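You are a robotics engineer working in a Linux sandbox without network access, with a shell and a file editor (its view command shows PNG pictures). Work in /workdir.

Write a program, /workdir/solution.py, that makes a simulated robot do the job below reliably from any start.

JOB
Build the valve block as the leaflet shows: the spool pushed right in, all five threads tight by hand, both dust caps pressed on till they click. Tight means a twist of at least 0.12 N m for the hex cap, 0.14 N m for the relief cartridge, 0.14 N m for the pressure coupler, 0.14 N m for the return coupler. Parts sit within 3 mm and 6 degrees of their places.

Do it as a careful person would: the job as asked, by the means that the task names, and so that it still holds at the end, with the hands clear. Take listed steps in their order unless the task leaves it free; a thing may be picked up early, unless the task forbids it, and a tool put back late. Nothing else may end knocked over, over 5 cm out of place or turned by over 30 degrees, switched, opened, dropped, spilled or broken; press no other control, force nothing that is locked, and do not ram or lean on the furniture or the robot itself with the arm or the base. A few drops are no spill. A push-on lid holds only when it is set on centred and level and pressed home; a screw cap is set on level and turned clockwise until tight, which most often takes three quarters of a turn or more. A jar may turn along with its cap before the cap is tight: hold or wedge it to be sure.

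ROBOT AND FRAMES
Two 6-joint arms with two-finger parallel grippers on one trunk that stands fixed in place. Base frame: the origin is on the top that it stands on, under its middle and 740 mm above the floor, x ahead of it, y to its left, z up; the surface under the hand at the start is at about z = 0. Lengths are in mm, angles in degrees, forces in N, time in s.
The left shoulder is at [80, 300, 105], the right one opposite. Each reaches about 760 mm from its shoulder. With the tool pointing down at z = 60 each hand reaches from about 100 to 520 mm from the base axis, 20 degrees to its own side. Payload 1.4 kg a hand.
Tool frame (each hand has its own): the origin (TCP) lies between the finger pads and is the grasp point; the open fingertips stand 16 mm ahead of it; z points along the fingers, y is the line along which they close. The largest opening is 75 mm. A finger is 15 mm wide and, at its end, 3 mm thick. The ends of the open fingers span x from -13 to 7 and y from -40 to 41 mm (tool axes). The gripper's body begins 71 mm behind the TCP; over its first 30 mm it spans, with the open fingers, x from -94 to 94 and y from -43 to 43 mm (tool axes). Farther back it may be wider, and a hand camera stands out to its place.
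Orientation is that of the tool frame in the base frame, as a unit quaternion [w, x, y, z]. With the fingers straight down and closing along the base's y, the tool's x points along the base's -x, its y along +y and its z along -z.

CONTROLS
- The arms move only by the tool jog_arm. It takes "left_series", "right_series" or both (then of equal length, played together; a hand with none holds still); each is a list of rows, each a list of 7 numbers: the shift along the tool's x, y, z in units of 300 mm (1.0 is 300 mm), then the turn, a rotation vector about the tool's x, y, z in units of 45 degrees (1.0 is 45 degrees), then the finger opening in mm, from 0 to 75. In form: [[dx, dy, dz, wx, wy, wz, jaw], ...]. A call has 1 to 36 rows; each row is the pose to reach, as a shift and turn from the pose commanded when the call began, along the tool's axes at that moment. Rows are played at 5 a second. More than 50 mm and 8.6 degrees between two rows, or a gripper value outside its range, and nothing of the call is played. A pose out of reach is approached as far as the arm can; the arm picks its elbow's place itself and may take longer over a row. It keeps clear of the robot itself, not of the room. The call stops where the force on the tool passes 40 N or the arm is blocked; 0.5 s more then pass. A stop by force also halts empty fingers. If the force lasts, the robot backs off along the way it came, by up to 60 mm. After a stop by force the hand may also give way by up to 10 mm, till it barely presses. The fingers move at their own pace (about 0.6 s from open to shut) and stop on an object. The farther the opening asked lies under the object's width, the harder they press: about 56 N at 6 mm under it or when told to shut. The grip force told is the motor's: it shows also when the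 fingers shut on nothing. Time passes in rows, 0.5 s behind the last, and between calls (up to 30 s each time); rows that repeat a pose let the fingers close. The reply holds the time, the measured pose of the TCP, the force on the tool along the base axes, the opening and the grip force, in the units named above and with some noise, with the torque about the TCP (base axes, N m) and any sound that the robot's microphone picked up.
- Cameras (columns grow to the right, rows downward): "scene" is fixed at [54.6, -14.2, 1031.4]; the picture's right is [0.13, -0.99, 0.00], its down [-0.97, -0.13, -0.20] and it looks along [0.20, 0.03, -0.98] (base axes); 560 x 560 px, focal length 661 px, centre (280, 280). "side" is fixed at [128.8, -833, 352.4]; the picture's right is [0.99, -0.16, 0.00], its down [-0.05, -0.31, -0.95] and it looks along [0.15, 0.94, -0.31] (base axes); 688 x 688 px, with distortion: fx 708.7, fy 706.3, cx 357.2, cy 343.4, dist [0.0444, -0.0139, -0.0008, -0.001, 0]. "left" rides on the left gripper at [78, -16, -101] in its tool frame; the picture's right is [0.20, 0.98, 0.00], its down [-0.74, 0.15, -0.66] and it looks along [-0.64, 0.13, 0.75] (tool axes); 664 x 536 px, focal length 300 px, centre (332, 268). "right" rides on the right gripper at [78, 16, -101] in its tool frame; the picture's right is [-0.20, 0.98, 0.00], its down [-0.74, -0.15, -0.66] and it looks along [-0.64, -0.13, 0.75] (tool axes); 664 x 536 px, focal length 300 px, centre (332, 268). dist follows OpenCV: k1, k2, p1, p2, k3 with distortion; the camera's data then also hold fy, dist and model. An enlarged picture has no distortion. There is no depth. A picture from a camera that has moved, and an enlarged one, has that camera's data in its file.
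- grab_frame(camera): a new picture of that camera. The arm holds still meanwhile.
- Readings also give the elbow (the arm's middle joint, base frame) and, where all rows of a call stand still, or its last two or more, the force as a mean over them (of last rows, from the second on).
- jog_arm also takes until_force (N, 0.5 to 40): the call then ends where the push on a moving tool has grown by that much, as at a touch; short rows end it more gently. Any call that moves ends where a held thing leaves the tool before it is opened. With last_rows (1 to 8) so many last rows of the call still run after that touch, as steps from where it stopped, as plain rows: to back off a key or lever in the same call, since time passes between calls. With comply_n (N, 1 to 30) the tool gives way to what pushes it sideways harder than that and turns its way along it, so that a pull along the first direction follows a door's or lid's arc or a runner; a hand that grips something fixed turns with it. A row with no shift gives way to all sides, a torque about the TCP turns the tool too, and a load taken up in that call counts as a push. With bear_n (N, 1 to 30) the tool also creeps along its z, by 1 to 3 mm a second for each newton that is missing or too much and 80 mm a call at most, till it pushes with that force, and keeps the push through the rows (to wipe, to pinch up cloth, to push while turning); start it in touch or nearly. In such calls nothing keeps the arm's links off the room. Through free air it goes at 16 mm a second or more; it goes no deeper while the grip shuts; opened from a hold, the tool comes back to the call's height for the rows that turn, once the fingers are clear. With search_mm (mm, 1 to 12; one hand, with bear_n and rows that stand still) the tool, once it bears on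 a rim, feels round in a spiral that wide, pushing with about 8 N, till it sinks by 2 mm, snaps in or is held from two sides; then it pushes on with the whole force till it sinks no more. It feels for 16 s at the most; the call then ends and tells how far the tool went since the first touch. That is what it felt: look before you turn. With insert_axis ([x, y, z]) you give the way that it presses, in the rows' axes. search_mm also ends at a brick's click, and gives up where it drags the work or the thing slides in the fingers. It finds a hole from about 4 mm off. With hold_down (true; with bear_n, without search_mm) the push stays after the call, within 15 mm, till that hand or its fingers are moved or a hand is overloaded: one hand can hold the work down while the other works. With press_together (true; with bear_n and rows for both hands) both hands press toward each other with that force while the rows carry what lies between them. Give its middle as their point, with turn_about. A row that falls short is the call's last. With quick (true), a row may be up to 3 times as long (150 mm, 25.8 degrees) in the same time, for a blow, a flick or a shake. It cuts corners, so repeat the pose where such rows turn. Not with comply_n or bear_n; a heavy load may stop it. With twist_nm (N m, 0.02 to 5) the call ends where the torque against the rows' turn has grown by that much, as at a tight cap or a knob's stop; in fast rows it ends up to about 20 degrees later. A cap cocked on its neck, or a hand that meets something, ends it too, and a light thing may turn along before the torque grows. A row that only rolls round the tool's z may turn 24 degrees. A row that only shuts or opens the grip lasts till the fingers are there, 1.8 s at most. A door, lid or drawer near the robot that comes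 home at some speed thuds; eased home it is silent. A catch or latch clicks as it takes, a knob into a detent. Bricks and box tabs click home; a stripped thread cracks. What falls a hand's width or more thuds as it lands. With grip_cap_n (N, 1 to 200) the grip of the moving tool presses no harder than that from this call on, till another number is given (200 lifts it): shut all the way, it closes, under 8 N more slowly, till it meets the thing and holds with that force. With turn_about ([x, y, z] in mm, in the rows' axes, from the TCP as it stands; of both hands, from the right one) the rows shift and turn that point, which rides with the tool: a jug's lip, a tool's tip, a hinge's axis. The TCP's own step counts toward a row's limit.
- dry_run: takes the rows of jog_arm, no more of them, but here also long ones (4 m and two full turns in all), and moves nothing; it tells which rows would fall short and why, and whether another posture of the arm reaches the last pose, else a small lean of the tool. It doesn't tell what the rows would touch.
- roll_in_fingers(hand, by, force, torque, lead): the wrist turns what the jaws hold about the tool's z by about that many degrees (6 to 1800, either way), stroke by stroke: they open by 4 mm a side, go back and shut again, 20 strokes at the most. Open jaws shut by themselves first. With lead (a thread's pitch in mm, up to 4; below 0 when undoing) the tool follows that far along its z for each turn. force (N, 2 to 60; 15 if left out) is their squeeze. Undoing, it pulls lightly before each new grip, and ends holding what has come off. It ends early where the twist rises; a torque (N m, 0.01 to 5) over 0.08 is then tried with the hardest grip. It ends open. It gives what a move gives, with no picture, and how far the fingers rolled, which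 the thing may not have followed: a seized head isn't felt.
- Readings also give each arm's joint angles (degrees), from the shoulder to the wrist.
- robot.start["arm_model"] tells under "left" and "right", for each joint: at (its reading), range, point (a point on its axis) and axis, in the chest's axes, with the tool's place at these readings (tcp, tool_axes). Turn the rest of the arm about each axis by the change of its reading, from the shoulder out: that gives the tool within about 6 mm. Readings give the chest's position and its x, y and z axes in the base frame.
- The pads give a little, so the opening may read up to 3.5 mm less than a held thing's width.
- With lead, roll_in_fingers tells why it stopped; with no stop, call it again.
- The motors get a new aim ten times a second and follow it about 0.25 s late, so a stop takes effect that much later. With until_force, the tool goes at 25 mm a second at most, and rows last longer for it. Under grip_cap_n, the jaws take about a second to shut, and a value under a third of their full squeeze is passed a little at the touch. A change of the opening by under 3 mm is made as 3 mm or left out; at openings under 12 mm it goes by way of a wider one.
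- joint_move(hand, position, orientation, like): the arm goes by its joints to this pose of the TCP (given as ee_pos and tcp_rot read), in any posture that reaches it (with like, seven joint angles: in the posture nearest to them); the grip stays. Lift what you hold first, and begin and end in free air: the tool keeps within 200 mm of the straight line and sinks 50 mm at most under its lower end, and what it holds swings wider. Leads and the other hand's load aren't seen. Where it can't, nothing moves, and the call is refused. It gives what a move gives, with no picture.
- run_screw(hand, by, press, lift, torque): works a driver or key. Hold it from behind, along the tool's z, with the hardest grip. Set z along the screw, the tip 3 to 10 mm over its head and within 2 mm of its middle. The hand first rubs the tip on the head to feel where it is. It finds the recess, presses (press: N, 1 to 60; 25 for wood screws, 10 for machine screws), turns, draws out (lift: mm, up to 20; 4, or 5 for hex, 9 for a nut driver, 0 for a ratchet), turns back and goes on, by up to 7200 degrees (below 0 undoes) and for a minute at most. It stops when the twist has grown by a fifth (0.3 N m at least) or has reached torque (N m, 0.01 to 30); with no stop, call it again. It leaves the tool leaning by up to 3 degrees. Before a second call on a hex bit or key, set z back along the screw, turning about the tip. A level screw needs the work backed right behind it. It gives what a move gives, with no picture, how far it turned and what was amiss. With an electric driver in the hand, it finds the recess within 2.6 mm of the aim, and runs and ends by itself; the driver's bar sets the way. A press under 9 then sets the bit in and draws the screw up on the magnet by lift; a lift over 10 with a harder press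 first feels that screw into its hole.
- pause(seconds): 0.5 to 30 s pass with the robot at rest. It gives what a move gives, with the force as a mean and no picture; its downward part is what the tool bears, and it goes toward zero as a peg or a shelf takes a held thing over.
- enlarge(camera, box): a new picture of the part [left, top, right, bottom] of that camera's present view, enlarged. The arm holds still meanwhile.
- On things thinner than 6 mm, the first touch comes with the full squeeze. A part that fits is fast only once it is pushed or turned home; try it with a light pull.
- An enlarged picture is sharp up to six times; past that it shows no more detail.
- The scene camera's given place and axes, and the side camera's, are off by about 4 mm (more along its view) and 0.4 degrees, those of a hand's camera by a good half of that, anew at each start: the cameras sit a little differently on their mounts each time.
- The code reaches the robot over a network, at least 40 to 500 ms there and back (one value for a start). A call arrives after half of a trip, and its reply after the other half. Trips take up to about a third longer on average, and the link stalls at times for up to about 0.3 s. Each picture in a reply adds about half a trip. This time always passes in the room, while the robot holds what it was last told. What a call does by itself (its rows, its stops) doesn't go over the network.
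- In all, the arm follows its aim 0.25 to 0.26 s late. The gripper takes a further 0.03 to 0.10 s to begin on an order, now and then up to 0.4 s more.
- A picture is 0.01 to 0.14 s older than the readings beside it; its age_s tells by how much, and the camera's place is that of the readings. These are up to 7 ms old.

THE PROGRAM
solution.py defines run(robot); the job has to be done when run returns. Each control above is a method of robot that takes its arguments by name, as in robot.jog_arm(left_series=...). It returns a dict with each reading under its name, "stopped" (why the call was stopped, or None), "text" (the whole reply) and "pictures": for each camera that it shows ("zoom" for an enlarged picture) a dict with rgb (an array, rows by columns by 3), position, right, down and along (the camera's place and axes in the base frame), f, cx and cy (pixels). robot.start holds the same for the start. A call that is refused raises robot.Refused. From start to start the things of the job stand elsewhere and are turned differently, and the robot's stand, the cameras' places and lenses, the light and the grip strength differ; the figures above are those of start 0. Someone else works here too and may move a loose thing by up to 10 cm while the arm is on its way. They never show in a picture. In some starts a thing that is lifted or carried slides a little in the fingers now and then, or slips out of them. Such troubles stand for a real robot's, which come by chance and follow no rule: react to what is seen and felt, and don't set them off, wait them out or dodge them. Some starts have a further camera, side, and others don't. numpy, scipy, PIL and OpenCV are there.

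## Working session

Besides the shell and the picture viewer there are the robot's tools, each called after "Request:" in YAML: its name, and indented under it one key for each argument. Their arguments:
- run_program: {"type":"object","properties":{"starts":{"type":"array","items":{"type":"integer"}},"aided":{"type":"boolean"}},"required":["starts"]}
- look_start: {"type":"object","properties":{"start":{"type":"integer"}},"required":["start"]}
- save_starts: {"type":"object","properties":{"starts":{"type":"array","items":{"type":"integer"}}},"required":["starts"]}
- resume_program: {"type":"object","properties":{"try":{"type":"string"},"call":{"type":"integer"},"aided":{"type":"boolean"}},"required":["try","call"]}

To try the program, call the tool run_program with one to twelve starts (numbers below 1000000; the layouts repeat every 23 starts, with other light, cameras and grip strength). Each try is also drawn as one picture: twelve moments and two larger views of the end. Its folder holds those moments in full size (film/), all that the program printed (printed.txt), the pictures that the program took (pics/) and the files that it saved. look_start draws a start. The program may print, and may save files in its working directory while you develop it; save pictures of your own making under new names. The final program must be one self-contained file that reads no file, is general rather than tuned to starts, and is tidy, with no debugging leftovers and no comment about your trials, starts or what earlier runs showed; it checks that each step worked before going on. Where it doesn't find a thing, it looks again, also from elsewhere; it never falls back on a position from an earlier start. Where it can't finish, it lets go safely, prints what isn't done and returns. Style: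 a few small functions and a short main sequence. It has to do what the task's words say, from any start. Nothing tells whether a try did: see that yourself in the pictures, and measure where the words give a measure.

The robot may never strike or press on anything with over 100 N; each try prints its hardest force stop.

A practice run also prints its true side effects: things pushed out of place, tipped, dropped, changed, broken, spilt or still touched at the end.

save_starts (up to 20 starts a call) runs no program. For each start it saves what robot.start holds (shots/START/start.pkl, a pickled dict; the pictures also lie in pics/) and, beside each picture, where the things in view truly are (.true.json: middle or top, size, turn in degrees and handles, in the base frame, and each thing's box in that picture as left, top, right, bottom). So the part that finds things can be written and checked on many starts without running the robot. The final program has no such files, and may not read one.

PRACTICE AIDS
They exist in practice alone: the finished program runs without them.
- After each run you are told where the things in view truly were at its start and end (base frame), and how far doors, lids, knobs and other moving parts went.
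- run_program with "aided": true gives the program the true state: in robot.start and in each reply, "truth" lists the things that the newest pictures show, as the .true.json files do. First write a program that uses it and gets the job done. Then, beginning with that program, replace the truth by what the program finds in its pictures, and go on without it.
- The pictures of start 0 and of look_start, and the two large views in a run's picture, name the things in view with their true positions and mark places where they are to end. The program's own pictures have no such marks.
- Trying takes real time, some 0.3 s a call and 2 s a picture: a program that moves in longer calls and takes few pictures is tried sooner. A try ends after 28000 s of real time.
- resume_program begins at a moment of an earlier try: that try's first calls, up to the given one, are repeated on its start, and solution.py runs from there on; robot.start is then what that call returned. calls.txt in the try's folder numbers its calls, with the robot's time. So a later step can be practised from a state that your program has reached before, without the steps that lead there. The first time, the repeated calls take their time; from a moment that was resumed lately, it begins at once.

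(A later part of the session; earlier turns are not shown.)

```bash
cd /workdir; cat src/h_bench.py src/i_plan.py
```

```text
# ---------------------------------------------------------------- the bench: what is where, and ways round it

DOWN = spin(Y, 180)
PARKED = np.array([0.0, -25, 78, 82, 0, 0])
MAST = [solid(pose((0, 0, 35)), (90, 90, 70), 45), solid(pose((0, 0, 60), Y * -18) @ pose(Z * 250), (64, 64, 500), 32)]


class Bench:
    """What is known of the bench, and the arms' ways over it. One arm is out at a time."""

    def __init__(self, robot):
        self.robot = robot
        self.arms = [Arm(robot, "left"), Arm(robot, "right")]
        self.block, self.station, self.parts = None, MAST, []

    def furnish(self, leaflet, width):
        """Notes what stands about the block."""
        self.station = MAST + [solid(self.block @ pose((*middle, size[2] / 2)), size) for middle, size, _ in FIXTURES + STORES]
        self.station.append(solid(leaflet @ LEAN @ pose((0, 50, 150)), (width, 130, 340)))

    def level(self, point):
        """The height at which a part rests there."""
        local = np.abs(carry(inv(self.block), point[None])[0, :2] - [middle for middle, _, _ in FIXTURES])
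        return max([0] + [level for off, (_, size, level) in zip(local, FIXTURES) if (2 * off < size[:2]).all()])

    def obstacles(self, without=()):
        without = [*without, *(arm.part for arm in self.arms)]
        return self.station + [part.solid() for part in self.parts if part not in without]

    def other(self, arm):
        return self.arms[arm is self.arms[0]]

    def clearance(self, arm, q, opening, solids, load=np.zeros((0, 3))):
        """Least gap of the fingers (and their load), and of the rest of the arm, in each of the postures (n, 6)."""
        frames = arm.frames(q)
        fingers = np.concatenate([carry(frames[:, 6], points) for points in (finger_outline(opening), load)], 1)
        links, _, radii = arm.balls
        balls, others = arm.ball_middles(frames), self.other(arm).ball_middles(self.other(arm).frames(PARKED))
        hand, trunk = links >= 3, links <= 1
        body = [(np.minimum(distance(balls[:, ~trunk], solids), balls[:, ~trunk, 2]) - radii[~trunk]).min(1),
                (norm(balls[:, hand, None] - balls[:, None, trunk]) - radii[hand, None] - radii[trunk]).min((1, 2)) - 5,
                (norm(fingers[:, ::3, None] - balls[:, None, trunk]) - radii[trunk]).min((1, 2)) - 5,
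                (norm(balls[:, ~trunk, None] - others) - radii[~trunk, None] - radii).min((1, 2)) - 25]
        return np.minimum(distance(fingers, solids), fingers[..., 2]).min(1), np.min(body, 0)

    def gaps(self, arm, q):
        """How far the arm keeps from everything in the postures (..., 6); negative where it can't take them."""
        gaps, able = np.full(q.shape[:-1], -99.0), arm.leeway(q) > 0
        if able.any():
            gaps[able] = np.min(self.clearance(arm, q[able], arm.width, self.obstacles(), arm.load()), 0)
        return gaps

    def route(self, arm, goal):
        """Corners of a way through free air to a posture, direct or by a detour."""
        ends, share = np.array([np.clip(arm.joints, *(arm.limits + [[0.1], [-0.1]])), goal]), np.linspace(0, 1, 21)[1:-1, None]
        margins = np.minimum(self.gaps(arm, ends) - 1 + 60 * share, 18).T
        if (self.gaps(arm, ends[0] + share * (goal - ends[0])) > np.minimum(margins[0], margins[1, ::-1])).all():
            return ends
        for spread in (12, 25, 50, 50):
            vias = ends[0] + RANDOM.uniform(0, 1, (400, 1)) * (goal - ends[0]) + RANDOM.normal(0, spread, (400, 6))
            vias = vias[self.gaps(arm, vias) > 25]
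            lengths = norm((vias[:, None] - ends) * [3, 3, 3, 1.5, 1.5, 1]).sum(1)
            for via in vias[np.argsort(lengths)[:80]]:
                if (self.gaps(arm, ends[:, None] + share * (via - ends[:, None])) > margins).all():
                    return np.array([ends[0], via, goal])
        raise Setback(f"the {arm.name} arm finds no free way")

    def travel(self, arm, goal, opening=None):
        """Takes the arm through free air to a posture."""
        if goal is not PARKED:
            self.park(self.other(arm))
        if arm.leeway(goal) < 0:
            raise Setback(f"the {arm.name} arm doesn't reach there")
        path, arm.fix = [], np.eye(4)
        for a, b in itertools.pairwise(self.route(arm, goal)):
            tools = arm.read_pose(np.linspace(a, b, 21))
            steps = twist(inv(tools[:-1]) @ tools[1:])
            rows = int(20 * max(norm(steps[:, :3]).max() / 36, norm(steps[:, 3:]).max() / 7)) + 1
            path += list(np.linspace(a, b, rows + 1)[1:])
        arm.follow(path, opening)

    def park(self, arm):
        """Folds an arm up out of the other's way."""
        if np.abs(arm.q - PARKED).max() > 5:
            self.travel(arm, PARKED)

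    def in_sight(self, eyes, points):
        """Which lines of sight pass the station and the arms' feet."""
        rays = points[..., None, :] + np.geomspace(12, 300, 16)[:, None] * unit(eyes - points)[..., None, :]
        return distance(rays, self.station + [solid(arm.foot, (100, 100, 320), 50) for arm in self.arms]).min(-1) > 2

    def viewpoints(self, arm, point, near, far, count=2000):
        """Free postures whose camera sees a point from that far, past the fingers; and the camera's places."""
        azimuth, tilt, roll = RANDOM.uniform((0, 0, 0), (360, 60, 360), (count, 3)).T
        tools = spin(Z, azimuth) @ spin(Y, tilt) @ spin(Z, roll) @ DOWN
        sights = (tools @ arm.seat())[:, :3, :3] @ unit(np.array([0, -0.42, 1]))
        eyes = point - sights * RANDOM.uniform(near, far, (count, 1))
        tools[:, :3, 3] = eyes - tools[:, :3, :3] @ arm.seat()[:3, 3]
        q = arm.solve(tools)
        keep = (arm.leeway(q) > 4) & (sights[:, 2] < -0.45)
        keep[keep] = self.gaps(arm, q[keep]) > (20 if arm.sightings else 45)
        return q[keep], eyes[keep]

    def view(self, point, near, far, way=-Z):
        """Takes a hand to where it sees a point, as nearly along a way as it can. Returns its arm."""
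        options = []
        for arm in self.arms:
            q, eyes = self.viewpoints(arm, point, near, far)
            cost = 0.3 * np.abs(q - arm.q).max(1) + 0.1 * norm(point - arm.foot[:3, 3]) - 0.15 * norm(point - eyes)
            cost -= 300 * (unit(point - eyes) @ way + self.in_sight(eyes, point))
            options += zip(cost, itertools.repeat(arm), q)
        for _, arm, q in sorted(options, key=lambda option: option[0])[:4]:
            with contextlib.suppress(Setback):
                self.travel(arm, q)
                return arm
            log("!! view failed", arm.name, q) #dbg
        raise Setback("no hand can look there")

    def calibrate(self, arm, views=8):
        """Improves the arm's model by looking at the block from postures that differ as much as they can."""
        tried, top = [arm.q], self.block[:3, 3] + BLOCK * Z
        for _ in range(views + 5):
            q, _ = self.viewpoints(arm, top, 170, 330)
            if len(arm.sightings) >= views or not len(q):
                break
            novelty = norm((q[:, None] - np.array(tried)) * [1.5, 1.5, 1.5, 1.3, 1.3, 0.7]).min(1)
            tried.append(q[np.argmax(np.minimum(novelty, 90) - 0.3 * np.abs(q - arm.q).max(1))])
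            with contextlib.suppress(Setback):
                self.travel(arm, tried[-1])
                picture, seen = arm.look(top, 190), self.block
                if len(arm.sightings) < 4:
                    seen = fit_block(picture, spot_block(picture, seen, 140, range(-8, 9, 4))[1], (8, 4))[0]
                seen, info, met = fit_block(picture, seen, (2, 2))
                log("  calibrate", arm.name, round(met, 2), twist(inv(self.block @ pose(BLOCK * Z)) @ seen @ pose(BLOCK * Z))) #dbg
                if met > 0.6:
                    arm.learn(self.block, seen, info)

    def register(self, arm, point):
        """Corrects what is left of the arm's error near a point on the block, as it stands now."""
        picture = arm.look(point, 170)
        if arm.part:
            arm.part.place = arm.tool() @ arm.hold
        picture.screens += [part.screen() for part in self.parts if norm(part.middle() - point) < 120]
        seen, _, met = fit_block(picture, self.block, (2, 0.7))
        if met > 0.3:
            arm.fix = pose(point - carry(seen @ inv(self.block), point[None])[0]) @ arm.fix
        snap_block(picture, seen, met); log("  register", round(met, 2), point - carry(seen @ inv(self.block), point[None])[0]) #dbg


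# ---------------------------------------------------------------- finding things

LIKELY, SURE = 0.4, 0.68  # trust in a recognised part
NEAR, FAR = 520, 1200  # how far a search goes


def find_block(bench):
    """Looks for the block with the fixed cameras, then with the hands."""
    fixed = [(name, None) for name in ("scene", "side") if name in bench.robot.start["pictures"]]
    hands = [(arm.name, np.array([arm.side * yaw, -5, 85, 85, 0, 0])) for yaw in (45, 10, 70) for arm in bench.arms]
    for name, posture in fixed + hands:
        if posture is not None:
            bench.travel(bench.arms[name == "right"], posture)
        picture = Picture(bench.robot.grab_frame(camera=name)["pictures"][name])
        score, block = spot_block(picture, pose(300 * X), 500, range(0, 360, 6))
        if score > 0.35:
            picture = Picture(bench.robot.enlarge(camera=name, box=picture.box(block[:3, 3] + BLOCK * Z, 220))["pictures"]["zoom"])
            block = fit_block(picture, spot_block(picture, block, 120, range(-6, 7, 2))[1], (10, 3))[0]
            block, _, met = fit_block(picture, block, (5, 2))
            snap_block(picture, block, met); log("block", name, round(score, 2), round(met, 2), twist(block)) #dbg
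            if met > 0.6:
                return align(block, pose(carry(block, BLOCK * Z[None])[0] * (X + Y)))
    raise Setback("the valve block is nowhere to be seen")


def find_station(bench):
    """Finds the block, calibrates the arms on it, and finds the leaflet, which gets a wide berth till then."""
    for arm in bench.arms:
        bench.park(arm)
    bench.block = find_block(bench)
    bench.furnish(bench.block @ pose(140 * Y), 720)
    for arm in bench.arms:
        bench.calibrate(arm)
    pictures = []
    for x in (-1, 1):
        point, way = carry(bench.block, np.array([[60 * x, 110, 70], [x, 3, -2.5]]))
        pictures.append(bench.view(point, 200, 420, unit(way - bench.block[:3, 3])).look())
    bench.furnish(spot_leaflet(pictures, bench.block), 460)
    snap_leaflet(pictures, bench) #dbg


def inspect(bench, arm, middle, width):
    """Takes a close picture of a point, and notes the part there unless a better known one takes up that room."""
    picture = arm.look(middle, width)
    eye = picture.camera[:3, 3]
    for _ in range(2):
        middle = eye + (middle - eye) * (bench.level(middle) + 10 - eye[2]) / (middle - eye)[2]
    part = recognise(picture, middle - 10 * Z)
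    snap(picture, part.shape, part.place, "%s %.2f" % (part.shape.name, part.trust())) #dbg
    rivals = [other for other in bench.parts if other.overlaps(part)]
    port = min(norm(carry(inv(bench.block), part.middle()[None])[0, :2] - (x, y)) for x, y, _ in PORTS.values()) < 9
    if part.trust() > LIKELY and bench.in_sight(eye, part.middle()) and not (port or any(other.score > part.score for other in rivals)):
        part.tries = max([other.tries for other in rivals if other.shape is part.shape], default=0)
        bench.parts = [other for other in bench.parts if other not in rivals] + [part]
        return part


def survey(bench, wanted, around, reach):
    """Searches the bench outward from a point, till loose parts of the wanted shapes are known."""
    spots = np.array(list(itertools.product(np.arange(-660, 620, 45), np.arange(-420, 300, 45), [0]))) + RANDOM.uniform(0, 45) * (X + Y)
    spots = carry(bench.block, spots[norm((spots - carry(inv(bench.block), around[None])) * (1, 1.6, 0)) < reach])
    spots = np.array([spot + bench.level(spot) * Z for spot in spots if min(norm(spot - arm.foot[:3, 3]) for arm in bench.arms) < 780])
    spots = spots[bench.in_sight(spots + 100 * Z, spots + 10 * Z)]
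    while len(spots):
        far = norm((spots - around) @ bench.block[:3, :3] * (1, 1.6, 0))
        known = [part.shape for part in bench.parts if not part.fitted and part.trust() > SURE]
        if not collections.Counter(wanted) - collections.Counter(known):
            return
        first, done = spots[far.argmin()], far == far.min()
        for point in spots[norm(spots - first) < 130].mean(0), first:
            with contextlib.suppress(Setback):
                done |= scan(bench, point + 10 * Z, spots)
                break
        log("survey", first, done.sum(), len(spots), len(known)) #dbg
        spots = spots[~done]


def scan(bench, point, spots):
    """Looks for parts about a point. Tells which of the spots it has seen."""
    arm = bench.view(point, 150, 380)
    picture = arm.look(point, 320)
    snap(picture, None, None, "tile") #dbg
    eye, middles = picture.camera[:3, 3], spots + 10 * Z
    seen = bench.in_sight(eye, middles) & (unit(eye - middles)[:, 2] > 0.55)
    for near in middles + 32 * spin(Z, np.arange(0, 360, 45))[:, None, :3, 0]:
        seen &= picture.shows(picture.project(near)) & ~picture.hides(near)
        near = 0.7 * near + 0.3 * middles
        seen &= bench.in_sight(eye, near) | (distance(near, bench.station) < 3)
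    guesses = [guess for spot in spots[seen] for guess in guess_parts(picture, spot, 26, 1.5)[:1]]
    tried = []
    for guess in sorted(guesses, key=lambda part: -part.score):
        settled = tried + [part for part in bench.parts if part.trust() > SURE and part.score > guess.score - 0.1]
        if guess.score > 0.12 + 0.0015 * guess.shape.length and not any(other.covers(guess) for other in settled):
            log("   guess", guess.shape.name, round(guess.score, 2), guess.middle()) #dbg
            tried.append(inspect(bench, arm, guess.middle(), max(90, guess.shape.length + 25)) or guess)
    return seen


# ---------------------------------------------------------------- choosing grasps

PITCHES = np.array([0, *(side * p for p in (15, 30, 40, 45, 50, 55, 60, 70, 80, 90, 120, 135) for side in (1, -1))])
LIFT = pose(35 * Z)
PLAYS = np.array([12, 10, 8.5, 7])  # the fingers come at a part so much wider than it is, as there is room
HANDY = 0, 61, 64, 90  # tilts at which a part is laid down by choice
BARRED = 1000  # a cost from which on a move can't be made


def grasps(shape):
    """The tool's pose on a part for each pitch: 0 is along its axis; above 0 the camera is toward its top."""
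    turned = spin(Y, PITCHES) @ DOWN
    corners = carry(turned, np.array([[6.5, 0, TIP], [-6, 0, TIP]]))
    reach = np.where(np.abs(PITCHES) < 20, 6.2, min(shape.widest - 2.5, 7))
    beyond = np.where(PITCHES < 0, corners[..., 0].max(1) - reach, corners[..., 0].min(1) + reach)
    height = np.where(np.abs(PITCHES) > 90, shape.length - 3 - corners[..., 2].max(1), shape.waist - corners[..., 2].min(1))
    return pose(np.c_[-beyond, 0 * beyond, height]) @ turned


def strain(bench, arm, tools, opening, without, away=LIFT):
    """How awkward these poses of the tool, and the way out of them, are."""
    flat, opening = tools.reshape(-1, 4, 4), np.broadcast_to(opening, tools.shape[:-2]).ravel()
    q = arm.solve(np.array([flat, away @ flat]))
    leeway = arm.leeway(q).min(0)
    cost, able = np.full(len(flat), np.inf), (leeway > 3) & (flat[:, 2, 2] < 0.1) & (np.abs(flat[:, 2, 1]) < 0.7) & (opening < 70)
    if able.any():
        gaps = bench.clearance(arm, q[:, able].reshape(-1, 6), np.tile(opening[able], 2), bench.obstacles(without))
        fingers, body = np.reshape(gaps, (2, 2, -1)).min(1)
        tight = 6 * np.maximum(5 - fingers, 0) + 1.5 * np.maximum(20 - body, 0) + np.maximum(15 - leeway[able], 0)
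        cost[able] = tight + 60 * np.abs(flat[able, 2, 1]) + 0.03 * np.abs(q[0, able, 5]) + 3 * BARRED * ((fingers < 1) | (body < 5))
    return cost.reshape(tools.shape[:-2])


def cheapest(tools, costs):
    return tools[np.arange(len(tools)), costs.argmin(1)], costs.min(1)


def blind(bench, arm, tools, point):
    """Whether the hand's camera misses a point on the way down to these poses."""
    return ~bench.in_sight((LIFT @ tools @ arm.seat())[..., :3, 3], point)


def pick_costs(bench, arm, part, place):
    """For each pitch, the best tool pose to take a part at that place, and its cost."""
    level = np.degrees(np.arctan2(place[2, 1], place[2, 0]))
    rolls = np.arange(0, 360, 60) if part.shape.flats else level + np.arange(0, 360, 15)
    tools = place @ spin(Z, rolls) @ grasps(part.shape)[:, None]
    costs = strain(bench, arm, tools, part.shape.girth + PLAYS[-2], [part]) + 25 * blind(bench, arm, tools, part.shape.middle(place))
    return cheapest(tools, costs + RANDOM.uniform(0, 30 * max(part.tries - 1, 0), len(PITCHES))[:, None])


def any_grasp(bench, arm, part):
    """The best of all grasps across a part or end to end, and its cost: one to get it out of a tight spot with."""
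    shape = part.shape
    low, high = np.array([(0, -150, 4, -3, TIP - 7, 0), (360, 150, shape.length - 4, 3, TIP - 3.5, 1.2)])
    tries = RANDOM.uniform(low, high, (4000, 6))
    for spread in (0.05, 0.04, 0.02, 0.01, 0):
        roll, pitch, station, x, z, kind = tries.T
        station, turn = np.where(kind > 1, shape.length / 2, station), np.where(kind > 1, np.outer(X, 90 * np.sign(pitch)), np.outer(Y, pitch))
        holds = spin(Z, roll) @ pose(np.outer(station, Z), turn.T) @ DOWN @ pose(-np.c_[x, 0 * x, z])
        tools, girths = part.place @ holds, shape.span(holds, 2)
        costs = strain(bench, arm, tools, girths + PLAYS[-1], [part]) + 25 * blind(bench, arm, tools, part.middle())
        costs += 8 * (girths - shape.span(holds, -2.5)) + 4 * (z - low[4]) + 0.3 * shape.weight * np.abs(station - shape.length / 2) + 15 * (kind > 1)
        tries = np.clip(RANDOM.normal(tries[np.argsort(costs)[:50]].repeat(20, 0), spread * (high - low) * (1, 1, 3, 4, 4, 0)), low - (360, 0, 0, 0, 0, 0), high)
    return tools[costs.argmin()], costs.min()


def put_costs(bench, arm, part, goal, away):
    """For each pitch, the best tool pose to set a part at a goal, turned as it may be, and its cost."""
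    tools = goal @ spin(Z, np.arange(0, 360, 10)) @ grasps(part.shape)[:, None]
    host = [other for other in bench.parts if other.fitted and other.overlaps(Part(part.shape, goal))]
    tools, costs = cheapest(tools, strain(bench, arm, tools, part.shape.girth + 8, [part, *host], away))
    return tools, np.where(np.abs(PITCHES) > 90, np.inf, costs + 0.4 * np.abs(PITCHES) + 15 * (PITCHES < -20))


Move = collections.namedtuple("Move", "cost arm take put")


def best_move(bench, takes, puts):
    """Of the picks and the puts of both arms, the pair with the same pitch that costs least."""
    moves = [Move(a + b, arm, take, put) for arm, picks, sets in zip(bench.arms, takes, puts) for take, a, put, b in zip(*picks, *sets)]
    return min(moves, key=lambda move: move.cost)


def free_places(bench, part, tilts, count):
    """Poses in which a part could be laid down on the bare bench, out of the spool's way."""
    spots = carry(bench.block, RANDOM.uniform((-400, -260, 0), (400, 200, 0), (30 * count, 3)))
    solids = bench.obstacles([part]) + [solid(bench.block @ BORE, (60, 60, 260))] + [solid(arm.foot, (130, 240, 100)) for arm in bench.arms]
    spots = spots[(distance(spots + 5 * Z, solids) > part.shape.length / 2 + 25) & (spots[:, 0] > 80)]
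    return [pose(spot + 0.5 * Z) @ part.shape.resting(RANDOM.choice(tilts), RANDOM.uniform(0, 360)) for spot in spots[:count]]


def open_place(bench, arm, part, hold):
    """A pose of the tool to lay a part down in the open, however it is held."""
    places = np.array(free_places(bench, part, part.shape.rests, 300))
    tools = places @ spin(Z, np.arange(0, 360, 30))[:, None] @ inv(hold)
    room = distance(places[:, :3, 3], bench.obstacles([part])) - 0.2 * np.abs(norm(places[:, :3, 3] - arm.foot[:3, 3]) - 320)
    odd = ~np.isin(np.degrees(np.arccos(places[:, 2, 2])).round(), HANDY)
    costs = strain(bench, arm, tools, part.shape.span(inv(hold)) + 8, [part]) - 0.3 * np.minimum(room, 80) + 60 * odd
    return tools.reshape(-1, 4, 4)[costs.argmin()]


def plan_move(bench, part, goal, away):
    """How to take a part to a goal, or else to a place from which that goes better. Tells which of the two it is."""
    takes = [pick_costs(bench, arm, part, part.place) for arm in bench.arms]
    puts = [put_costs(bench, arm, part, goal, away) for arm in bench.arms]
    best, direct = best_move(bench, takes, puts), True
    log("  direct", best.arm.name, best.cost) #dbg
    for count in (60, 150):
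        if best.cost > (65 if direct else 500):
            for place in free_places(bench, part, [tilt for tilt in part.shape.rests if tilt in HANDY], count):
                stops = [pick_costs(bench, arm, part, place) for arm in bench.arms]
                move = best_move(bench, takes, stops)
                move = move._replace(cost=0.5 * move.cost + min(best_move(bench, stops, puts).cost, 500) + 20)
                if move.cost < best.cost:
                    best, direct = move, False
    rest = min(costs.min() for _, costs in puts) + max(115 - 25 * part.tries, 40)
    for arm in bench.arms:
        if rest < best.cost:
            tool, cost = any_grasp(bench, arm, part)
            log("  any grasp", arm.name, best.cost, rest, cost) #dbg
            if rest + 0.5 * cost < best.cost:
                best, direct = Move(rest + 0.5 * cost, arm, tool, open_place(bench, arm, part, inv(tool) @ part.place)), False
    if best.cost > BARRED:
        raise Setback(f"neither hand can take the {part.shape.name} to its place")
    return best, direct


def plan_strokes(bench, part, seat):
    """The arm, its grasp on a part that is to be screwed down to a seat, and how far it can turn it in a stroke."""
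    options = []
    for arm in bench.arms:
        for pitch, grasp in zip(PITCHES[:7], grasps(part.shape)):
            tools = spin(Z, -10.0 * np.arange(54)) @ grasp
            costs = strain(bench, arm, seat @ tools, 2 * part.shape.widest + 8, [part], pose(18 * Z))
            costs[1:][np.abs(np.diff(arm.solve(seat @ tools), axis=0)).max(1) > 25] = np.inf
            pace = 6 if part.shape.flats else 2
            for first, n in itertools.product(range(0, 36, pace), range(pace, 19, pace)):
                cost = costs[first:first + n + 1].max() + 2 * abs(pitch) + 500 / n
                options.append((cost, arm, tools[first], 10 * n))
    cost, arm, grasp, span = min(options, key=lambda option: option[0])
    if cost > BARRED:
        raise Setback(f"neither hand can turn the {part.shape.name}")
    log("  strokes", arm.name, round(cost), np.degrees(np.arccos(-grasp[2, 2])).round(), span) #dbg
    return arm, grasp, span
```

```bash
cd /workdir; cat src/j_job.py src/z_dev.py; cat build.py
```

```text
# ---------------------------------------------------------------- the job

DROP, SCREW, PUSH, CLICK = range(4)
PITCH = 1.5  # of the threads
TWIST = 0.25  # N m: well over what any of the threads needs


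class Step:
    """A part goes into a mouth (z outward): by entry while it is held, and by seat in the end."""

    def __init__(self, shape, port, kind, entry, seat, height=0):
        self.shape, self.kind, self.entry, self.seat = shape, kind, entry, seat
        self.name = f"{shape.name} at {port}"
        self.local = pose((*PORTS[port][:2], BLOCK[2] + height)) if port in PORTS else BORE
        self.force = {DROP: 5, SCREW: 4, PUSH: 12, CLICK: 28}[kind]


STEPS = [Step(POPPET, "CV1", DROP, 5, 42), Step(POPPET, "CV2", DROP, 5, 42),
         Step(SPRING, "CV1", DROP, 4, 23.5), Step(SPRING, "CV2", DROP, 4, 23.5),
         Step(HEX_CAP, "CV1", SCREW, 1.5, 7.5), Step(HEX_CAP, "CV2", SCREW, 1.5, 7.5),
         Step(CARTRIDGE, "RV", SCREW, 14, 20), Step(SPOOL, "the side bore", PUSH, 70, 70),
         Step(PRESSURE, "P", SCREW, 3.3, 9.5), Step(RETURN, "T", SCREW, 3.3, 9.5),
         Step(RED_CAP, "P", CLICK, 15, 15, 34), Step(BLUE_CAP, "T", CLICK, 10, 10, 44)]


def offset(mouth, place):
    """How deep a part is in a mouth, how far off its axis, and by how many degrees it is askew."""
    local = inv(mouth) @ place
    return -local[2, 3], norm(local[:2, 3]), np.degrees(np.arccos(min(local[2, 2], 1)))


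def look_at(bench, arm, shape, place):
    """A close picture of a part, of which the block may hide some."""
    picture = arm.look(shape.middle(place), 1.2 * shape.length + 25)
    corners = np.array(list(itertools.product((-0.5, 0.5), (-0.5, 0.5), (0, 0.98)))) * BLOCK
    picture.screens.append(ConvexHull(carry(bench.block, corners)).equations)
    return picture


def choose(bench, shape):
    """A loose part of this shape, looked at afresh; it is searched for where it is gone."""
    around, searches = bench.block[:3, 3], [FAR, NEAR, NEAR]
    for _ in range(9):
        known = max((part for part in bench.parts if part.shape is shape and not part.fitted), key=Part.trust, default=None)
        if searches and (known is None or known.trust() < LIKELY and len(searches) == 3):
            survey(bench, [shape], around, searches.pop())
            around = bench.block[:3, 3]
        elif known:
            around = known.middle() if known.trust() > SURE else around
            known.score = 0
            with contextlib.suppress(Setback):
                part = inspect(bench, bench.view(known.middle(), 150, 220), known.middle(), max(75, shape.length + 25))
                if part and part.shape is shape:
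                    part.tries += 1
                    return part
            bench.parts = [part for part in bench.parts if part is not known]
    raise Setback(f"no {shape.name} is to be found")


def check_hold(bench, arm):
    """Looks how the held part sits in the fingers."""
    shape, guess = arm.part.shape, arm.tool() @ arm.hold
    picture = look_at(bench, arm, shape, guess)
    place, met = fit_part(picture, shape, guess, (2.5, 1, 2.5, 1.5, 5, 1.5), arm.tool(), wide=True)
    if met < 0.55:
        slid = fit_part(picture, shape, guess, (5, 1, 5, 2, 14, 2), arm.tool(), wide=True)
        log("  slid?", round(met, 2), round(slid[1], 2)) #dbg
        place, met = slid if slid[1] > met + 0.05 else (place, met)
    snap(picture, shape, place, "hand %.2f" % met); log("  in hand", round(met, 2), (shape.middle(place) - shape.middle(guess)) @ arm.tool()[:3, :3], round(offset(guess, place)[2], 1), arm.width) #dbg
    if met < 0.25 or not arm.holds():
        raise Setback(f"the {shape.name} isn't in the fingers as it should be")
    arm.hold = inv(arm.tool()) @ align(guess, place)


def take(bench, arm, part, tool):
    """Comes down on a part, looking at it once more on the way, and grips it; lower after each vain try."""
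    shape, arm.girth = part.shape, part.shape.span(inv(part.place) @ tool)
    gaps = bench.clearance(arm, arm.solve(np.array([tool] * len(PLAYS))), arm.girth + PLAYS, bench.obstacles([part]))[0]
    log("  play", arm.girth, shape.girth, gaps) #dbg
    bench.travel(arm, arm.solve(LIFT @ tool), arm.girth + PLAYS[np.argmax(gaps > min(gaps[-1] - 0.3, 3))])
    picture = look_at(bench, arm, shape, part.place)
    place, met = fit_part(picture, shape, part.place, (2.5, 2.5, 2.2, 1.5, 1.5, 3), wide=True)
    snap(picture, shape, place, "pre %.2f" % met); log("  pre", round(met, 2), shape.middle(place) - part.middle()) #dbg
    if met > 0.3:
        tool, part.place = align(part.place, place) @ inv(part.place) @ tool, align(part.place, place)
    elif bench.in_sight(picture.camera[:3, 3], part.middle()):
        raise Setback(f"the {shape.name} isn't where it was")
    tool = pose(-np.clip(1.5 * (part.tries - 1), 0, 4) * Z) @ tool
    arm.glide(tool, 8)
    arm.settle(tool, 1, weights=(1, 1, 0.7))
    arm.hold = inv(arm.tool()) @ part.place
    arm.grip(0, 30)
    arm.part = part
    log("  grip", arm.width, arm.girth) #dbg
    if not arm.holds():
        raise Setback(f"the fingers missed the {shape.name}")
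    part.tries = 0


def release(arm):
    """Lets go of a part where it is and lifts the hand off it."""
    part = arm.part
    part.place = arm.tool() @ arm.hold
    arm.let_go(arm.girth + 8)
    arm.rise()


def lay_down(bench, arm, tool):
    """Sets the held part on the bench, with the tool about in that pose."""
    bench.travel(arm, arm.solve(LIFT @ tool))
    with contextlib.suppress(Setback):
        check_hold(bench, arm)
    tool = pose((0.3 - carry(tool @ arm.hold, arm.part.shape.hull)[:, 2].min()) * Z) @ tool
    arm.glide(pose(4 * Z) @ tool, 8)
    arm.glide(tool, 1.5)
    release(arm)


def lower(arm, mouth, deepest):
    """Takes the held part to just above a mouth, and creeps down the axis till it touches or is that deep."""
    out, depth = mouth[:3, 2], offset(mouth, arm.tool() @ arm.hold)[0]
    if depth > -4:
        arm.glide(pose((depth + 5) * out) @ arm.tool(), 4)
    level = align(arm.tool() @ arm.hold, mouth) @ inv(arm.hold)
    arm.glide(pose(4.5 * out) @ level, 4)
    for depth in np.arange(-4, deepest + 1.5, 3):
        arm.settle(pose(-depth * out) @ level, 0.7, arm.hold[:3, 3], 1 - 0.6 * np.abs(out))
        log("   lower", depth, twist(inv(mouth) @ align(mouth, arm.tool() @ arm.hold))[:5]) #dbg
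        if offset(mouth, arm.tool() @ arm.hold)[0] < depth - 2:
            break


def gauge(arm, mouth):
    """Where a mouth seems to be to the held part, from a touch on its rim: the camera tells ranges less well than directions."""
    sight = unit((inv(mouth) @ arm.tool() @ arm.hold - inv(mouth) @ arm.tool() @ arm.seat())[:3, 3])
    lower(arm, mouth @ pose(RANDOM.choice((-6.5, 6.5)) * unit(np.cross(Z, sight))), 8)
    arm.follow([arm.joints])
    depth = np.clip(offset(mouth, arm.tool() @ arm.hold)[0], -5, 5)
    log("   gauge", depth, sight) #dbg
    return mouth @ pose(-depth * np.r_[sight[:2] * sight[2] / (sight[2] ** 2 + 0.1), 1])


def feed(arm, step, mouth):
    """Feeds the held part into a mouth; where it stalls, the hand pushes harder and feels round in circles."""
    out, level = mouth[:3, 2], align(arm.tool() @ arm.hold, mouth) @ inv(arm.hold)
    depth = offset(mouth, arm.tool() @ arm.hold)[0]
    force, stride, sway, arm.clicked = 0, 2, 0, False
    while force <= (step.force if depth > 6 else 3) and not arm.clicked and depth < step.entry + (6 if step.kind != DROP else 0):
        share = np.linspace(0, 1, 17 if sway else 7)[1:, None]
        circles = sway * np.sin(np.pi * share) ** 0.5 * carry(spin(Z, 720 * share[:, 0]), X[None])[:, 0] @ mouth[:3, :3].T
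        sink = depth + stride * np.minimum(share * (4 if sway else 1), 1)
        arm.follow(arm.solve(pose(circles - sink * out) @ level), push=-force * out)
        gain = offset(mouth, arm.tool() @ arm.hold)[0] - depth
        log("   feed F", force, "stride", round(stride, 1), "sway", sway, twist(inv(mouth) @ align(mouth, arm.tool() @ arm.hold))[:5], arm.reply[arm.name + "_force"]) #dbg
        depth += gain
        stride = max(min(1.5 * gain, 10, step.entry + 1 - depth), 1.5)
        if gain < 1 or depth > step.entry:
            force += 1 if depth < 6 else 2 if force < 8 else 4
            sway = 0 if depth > step.entry - 1 else min(sway + 2, 5) if depth < 6 else 1.5
        else:
            sway = 0
    arm.follow([arm.joints])


def set_in(bench, arm, step, mouth):
    """Feeds the held part in, and lets go once it is seen to be in."""
    seeming, tolerance = mouth, 2.2 + 0.06 * step.entry
    for attempt in range(7):
        bench.register(arm, mouth[:3, 3])
        check_hold(bench, arm)
        depth, off, _ = offset(seeming, arm.tool() @ arm.hold)
        log("  set_in", round(depth, 1), round(off, 1)) #dbg
        if attempt and (arm.clicked or off < tolerance and depth > min(step.entry - 1.7, 4 + step.entry / attempt)):
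            return release(arm)
        if depth < 6 or off > tolerance:
            seeming = gauge(arm, mouth) if attempt % 2 else seeming
            lower(arm, seeming @ pose(RANDOM.normal(0, 0.8 * (attempt > 1), 3) * (X + Y)), min(step.entry, 5))
        feed(arm, step, seeming)
    raise Setback(f"the {step.name} doesn't go in")


def bring(bench, step, mouth, part):
    """Takes a loose part and sets it in, or else lays it down where it is better to be had. Tells whether it clicked."""
    goal, hover = mouth @ pose(-step.entry * Z), pose((step.entry + 8) * mouth[:3, 2])
    (cost, arm, tool, put), direct = plan_move(bench, part, goal, pose(15 * Z) @ hover)
    log("  move", arm.name, round(cost), direct, "pitch", np.degrees(np.arccos(np.clip(-tool[:3, 2] @ part.place[:3, 2], -1, 1))).round()) #dbg
    take(bench, arm, part, tool)
    arm.rise()
    check_hold(bench, arm)
    if not direct:
        return lay_down(bench, arm, put)
    bench.travel(arm, arm.solve(pose(15 * Z) @ hover @ put))
    arm.glide(hover @ put, 6)
    set_in(bench, arm, step, mouth)
    return arm.clicked


def push_on(bench, step, mouth, part):
    """Takes hold of a part that stands in its mouth, and feeds it further. Tells whether it clicked."""
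    options = [pick_costs(bench, arm, part, part.place) for arm in bench.arms]
    move = best_move(bench, options, [(tools, 0.4 * np.abs(PITCHES)) for tools, _ in options])
    if move.cost > BARRED:
        raise Setback(f"neither hand can take hold of the {step.name}")
    take(bench, move.arm, part, move.take)
    set_in(bench, move.arm, step, mouth)
    return move.arm.clicked


def screw(bench, step, mouth, part):
    """Turns a part down stroke by stroke. Tells whether it has taken the full twist."""
    frame, depth = align(part.place, mouth), min(offset(mouth, part.place)[0], step.seat)
    arm, grasp, span = plan_strokes(bench, part, frame @ pose(-step.seat * Z))
    opening = 2 * step.shape.widest + 8

    def tools(angles, press=0.0):
        return frame @ pose(-(depth + press) * Z) @ spin(Z, -np.array(angles, float)) @ grasp

    def angle():
        return span / 2 - twist(inv(frame) @ arm.tool() @ inv(spin(Z, -span / 2) @ grasp))[5]

    def turn(to, pace=7.4, press=0.0, **options):
        angles = np.linspace(angle(), to, int(abs(to - angle()) / pace) + 2)[1:]
        return arm.follow(arm.solve(tools(angles, press)), **options)

    def stalls():
        before = angle()
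        stop = turn(before + 15, 1, twist_nm=TWIST) #dbg
        log("   tighten", round(before, 1), round(angle(), 1), stop, arm.width, arm.reply[arm.name + "_ft_torque"]) #dbg
        return stop and angle() < before + 7 #dbg
        return turn(before + 15, 1, twist_nm=TWIST) and angle() < before + 7

    bench.travel(arm, arm.solve(tools(0, -12)), opening)
    bench.register(arm, mouth[:3, 3])
    arm.glide(tools(0), 6)
    arm.settle(tools(0), 1, weights=(1, 1, 0.5))
    tight = False
    for _ in range(int((step.seat - depth) / PITCH * 360 / span) + 6):
        arm.grip(0, 20)
        width = arm.width #dbg
        if not step.shape.girth - 4 < arm.width < opening - 4:
            break
        stopped = turn(span, press=1.7, twist_nm=0.06)
        depth = min(depth + PITCH * angle() / 360, step.seat)
        log("   stroke", round(angle()), round(depth, 1), width, arm.width, stopped, (inv(tools(angle())) @ arm.tool())[:3, 3]) #dbg
        if stopped:
            if angle() > max(span - 50, 50):
                arm.let_go(opening)
                turn(angle() - 60 if step.shape.flats else 0)
            arm.grip(0, 200)
            tight = all([stalls() for _ in range(4)][2:])
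        if tight:
            break
        arm.let_go(opening)
        turn(0)
    arm.let_go(opening)
    arm.rise()
    return tight


def lies_inside(bench, step, mouth):
    """Whether a dropped part shows down in its port: a spring by its brass, a poppet by the dark gap round it."""
    arm = bench.view(mouth[:3, 3], 150, 220)
    bench.register(arm, mouth[:3, 3])
    picture = arm.look(mouth[:3, 3], 45)
    rays = np.linspace(4, 10, 25)[:, None, None] * spin(Z, np.arange(0, 360, 10))[:, :3, 0] + (step.shape.length - step.seat) * Z
    rgb = sample(blur(picture.rgb, 1), picture.project(carry(mouth, rays)))
    grey = rgb.mean(-1) + 1
    marks = tints(rgb, 128)[..., BRASS] > 0.6 if step.shape is SPRING else grey[3:-3] < 0.7 * np.minimum(grey[:-6], grey[6:])
    snap(picture, None, None, "down %.2f" % marks.any(0).mean()); log("  inside", marks.any(0).mean(), truth_at(bench, arm, step.shape)) #dbg
    return marks.any(0).mean() > 0.2


def stands_in(bench, step, mouth, way):
    """The part as it stands out of its mouth, seen along a way; or None."""
    shape, deepest = step.shape, step.entry if step.kind == DROP else step.seat
    arm = bench.view(shape.middle(mouth @ pose(-step.entry / 2 * Z)), 150, 220, bench.block[:3, :3] @ way)
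    bench.register(arm, mouth[:3, 3])
    picture = look_at(bench, arm, shape, mouth @ pose(-step.entry * Z))
    fits = [fit_part(picture, shape, mouth @ pose(-depth * Z), (1, 1, 3, 3, 3, 10), mouth, wide=True)
            for depth in np.linspace(deepest, 0, 2 + int(deepest / 12))]
    place, met = max(fits, key=lambda fit: fit[1])
    depth, off, _ = offset(mouth, place)
    snap(picture, shape, place, "port %.2f" % met); log("  look_in", [round(float(f[1]), 2) for f in fits], np.array(offset(mouth, place)), truth_at(bench, arm, shape)) #dbg
    if step.kind == CLICK:
        top = sample(picture.rgb, picture.project(carry(place, shape.length * Z[None, None])))
        met += 0.1 if tints(top, 128)[0, 0, int(shape.finish[-1])] > 0.4 else -1
    if met > (0.5 if step.kind == DROP else 0.42) and off < 4 and depth < deepest + 3:
        return Part(shape, place)


def look_in(bench, step, mouth):
    """The part as it stands or lies in its mouth, or None where two looks don't show it."""
    for way in ((-0.3, 0.2, -0.93), (-0.5, -0.3, -0.8)) if step.local is BORE else ((0, 0.6, -0.8), (0.55, 0.25, -0.8)):
        with contextlib.suppress(Setback):
            if part := stands_in(bench, step, mouth, way):
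                return part
            if step.kind == DROP and lies_inside(bench, step, mouth):
                return Part(step.shape, mouth @ pose(-step.seat * Z))


def recover(bench, step):
    """Frees the hands after a setback. A part that is still held is laid on the bench, unless it is well in its mouth."""
    mouth = bench.block @ step.local
    for arm in bench.arms:
        with contextlib.suppress(Setback):
            depth, off, _ = offset(mouth, arm.tool() @ arm.hold) if arm.holds() else (np.inf, 0, 0)
            if off > 4 or depth < step.entry / 2 + 1:
                if off < 20 and depth > -8:
                    arm.glide(pose((depth + 10) * mouth[:3, 2]) @ arm.tool(), 4)
                arm.rise()
                lay_down(bench, arm, open_place(bench, arm, arm.part, arm.hold))
        with contextlib.suppress(Setback):
            if arm.part:
                release(arm)
            elif np.abs(arm.q - PARKED).max() > 5:
                arm.let_go(max(arm.width, 35))
                arm.rise()


def build(bench, step):
    """Does one step, going by what it sees in the mouth after each go."""
    mouth, part, pushes = bench.block @ step.local, None, 0
    for _ in range(12):
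        work = bring if part is None else screw if step.kind == SCREW else push_on
        part, felt = part or choose(bench, step.shape), False
        try:
            felt = work(bench, step, mouth, part)
            pushes += work is push_on
        except Setback as trouble:
            print(f"{step.name}: {trouble}")
            log("!! setback", trouble) #dbg
            recover(bench, step)
        part = look_in(bench, step, mouth) if norm(part.middle() - mouth[:3, 3]) < 80 else None
        if part:
            bench.parts = [other for other in bench.parts if other.fitted or not other.overlaps(part)] + [part]
            short = step.seat - offset(mouth, part.place)[0]
            if {SCREW: felt and work is screw and short < 3, CLICK: (felt or pushes > 1) and short < 3}.get(step.kind, short < 1.5):
                part.fitted = True
                return
    raise Setback(f"the {step.name} could not be fitted")


def run(robot):
    bench, todo = Bench(robot), list(STEPS)
    dev_start(bench) #dbg
    try:
        find_station(bench)
        survey(bench, [step.shape for step in todo], bench.block[:3, 3], NEAR)
        dev_inventory(bench) #dbg
        while todo:
            log("==", todo[0].name) #dbg
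            build(bench, todo[0])
            todo.pop(0)
    except (Setback, robot.Refused) as trouble:
        print(f"Giving up: {trouble}. Not done: {', '.join(step.name for step in todo)}.")
        log("!! giving up", trouble) #dbg
    for arm in bench.arms:
        with contextlib.suppress(Setback):
            bench.park(arm)
    log("end") #dbg


# ---- development only
import time, pickle, copy, resource
np.set_printoptions(precision=1,suppress=True,linewidth=220)
T0=time.time();N=[0];DEV={}
def log(*a):
    if time.time()-T0>7500 and 'over' not in DEV: DEV['over']=1;raise RuntimeError('time cap')
    with open('log.txt','a') as f: print('%.0f/%.0f'%(time.time()-T0,time.process_time()),*a,file=f)
def draw(p,shape=None,place=None,text='',points=None):
    im=(255*(p.rgb/255)**.75).astype(np.uint8)[:,:,::-1].copy()
    if shape is not None: points=carry(place,outline(p,shape,place)[0])
    if points is not None:
        for u in p.project(points).clip(-999,2000): cv2.circle(im,tuple((u*16).round().astype(int)),20,(255,0,255),-1,cv2.LINE_AA,4)
    cv2.putText(im,text,(5,im.shape[0]-10),0,.9,(0,255,255),2)
    return im
def snap(p,shape,place,text,points=None):
    N[0]+=1;cv2.imwrite('d%03d.jpg'%N[0],draw(p,shape,place,'%d %s'%(N[0],text),points));log('     #%d'%N[0],text)
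    q=copy.copy(p);q.rgb=cv2.imencode('.jpg',p.rgb.astype(np.uint8),[1,97])[1];pickle.dump((q.__dict__,shape.name if shape else None,place,text,DEV['b'].block),open('d%03d.pkl'%N[0],'wb'))
def snap_block(p,seen,met):
    pts=carry(seen,block_edges((inv(seen)@p.camera)[:3,3])[0]);snap(p,None,seen,'block %.2f'%met,pts[~p.hides(pts)])
def snap_leaflet(pictures,bench):
    f=inv(bench.station[-1][0])@pose((0,-50,-150));t=np.linspace(0,1,40)[:,None]
    pts=carry(f,np.vstack([(t*X-X/2)*LEAFLET,(t*X-X/2+Z)*LEAFLET,(t*Z-X/2)*LEAFLET,(t*Z+X/2)*LEAFLET]))
    for p in pictures: snap(p,None,f,'leaflet',pts)
def shape_of(t):
    n=t['name']
    if n=='dust cap': return RED_CAP if t['size'][2]<20 else BLUE_CAP
    return {'poppet':POPPET,'poppet spring':SPRING,'hex cap':HEX_CAP,'relief cartridge':CARTRIDGE,'pressure coupler':PRESSURE,'return coupler':RETURN,'control spool':SPOOL}.get(n)
def dev_start(bench):
    DEV['b']=bench;tr=[t for t in bench.robot.start.get('truth',[]) if t['name']=='valve block']
    if tr: DEV['block']=pose(np.array(tr[0]['centre'])*(X+Y),Z*tr[0]['yaw']);log('true block',twist(DEV['block']))
def truth_at(bench,arm,shape):
    if 'block' not in DEV: return ''
    r=bench.robot.grab_frame(camera=arm.name)
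    return [(carry(inv(DEV['block']),np.array([t['centre']]))[0].round().astype(int).tolist(),t['tilt']) for t in r['truth'] if shape_of(t) is shape]
def dev_inventory(bench):
    tr=bench.robot.start.get('truth',[])
    for p in bench.parts:
        m=carry(inv(bench.block),p.middle()[None])[0];e=[m-carry(inv(DEV['block']),np.array([t['centre']]))[0] for t in tr if shape_of(t) is p.shape] if 'block' in DEV else []
        log('  part',p.shape.name,round(p.score,2),round(p.trust(),2),m,round(offset(np.eye(4),p.place)[2]),min(e,key=norm) if e else '')
    log('memory',resource.getrusage(resource.RUSAGE_SELF).ru_maxrss//1024)
import sys,glob
parts=sorted(glob.glob('/workdir/src/*.py'))
dev=''.join(open(p).read() for p in parts)
open('/workdir/core.py','w').write(dev)
final=''.join(l for p in parts if 'z_dev' not in p for l in open(p) if not l.rstrip().endswith('#dbg'))
open('/workdir/final.py','w').write(final)
if len(sys.argv)>1: open('/workdir/solution.py','w').write(final if sys.argv[1]=='final' else dev)
```

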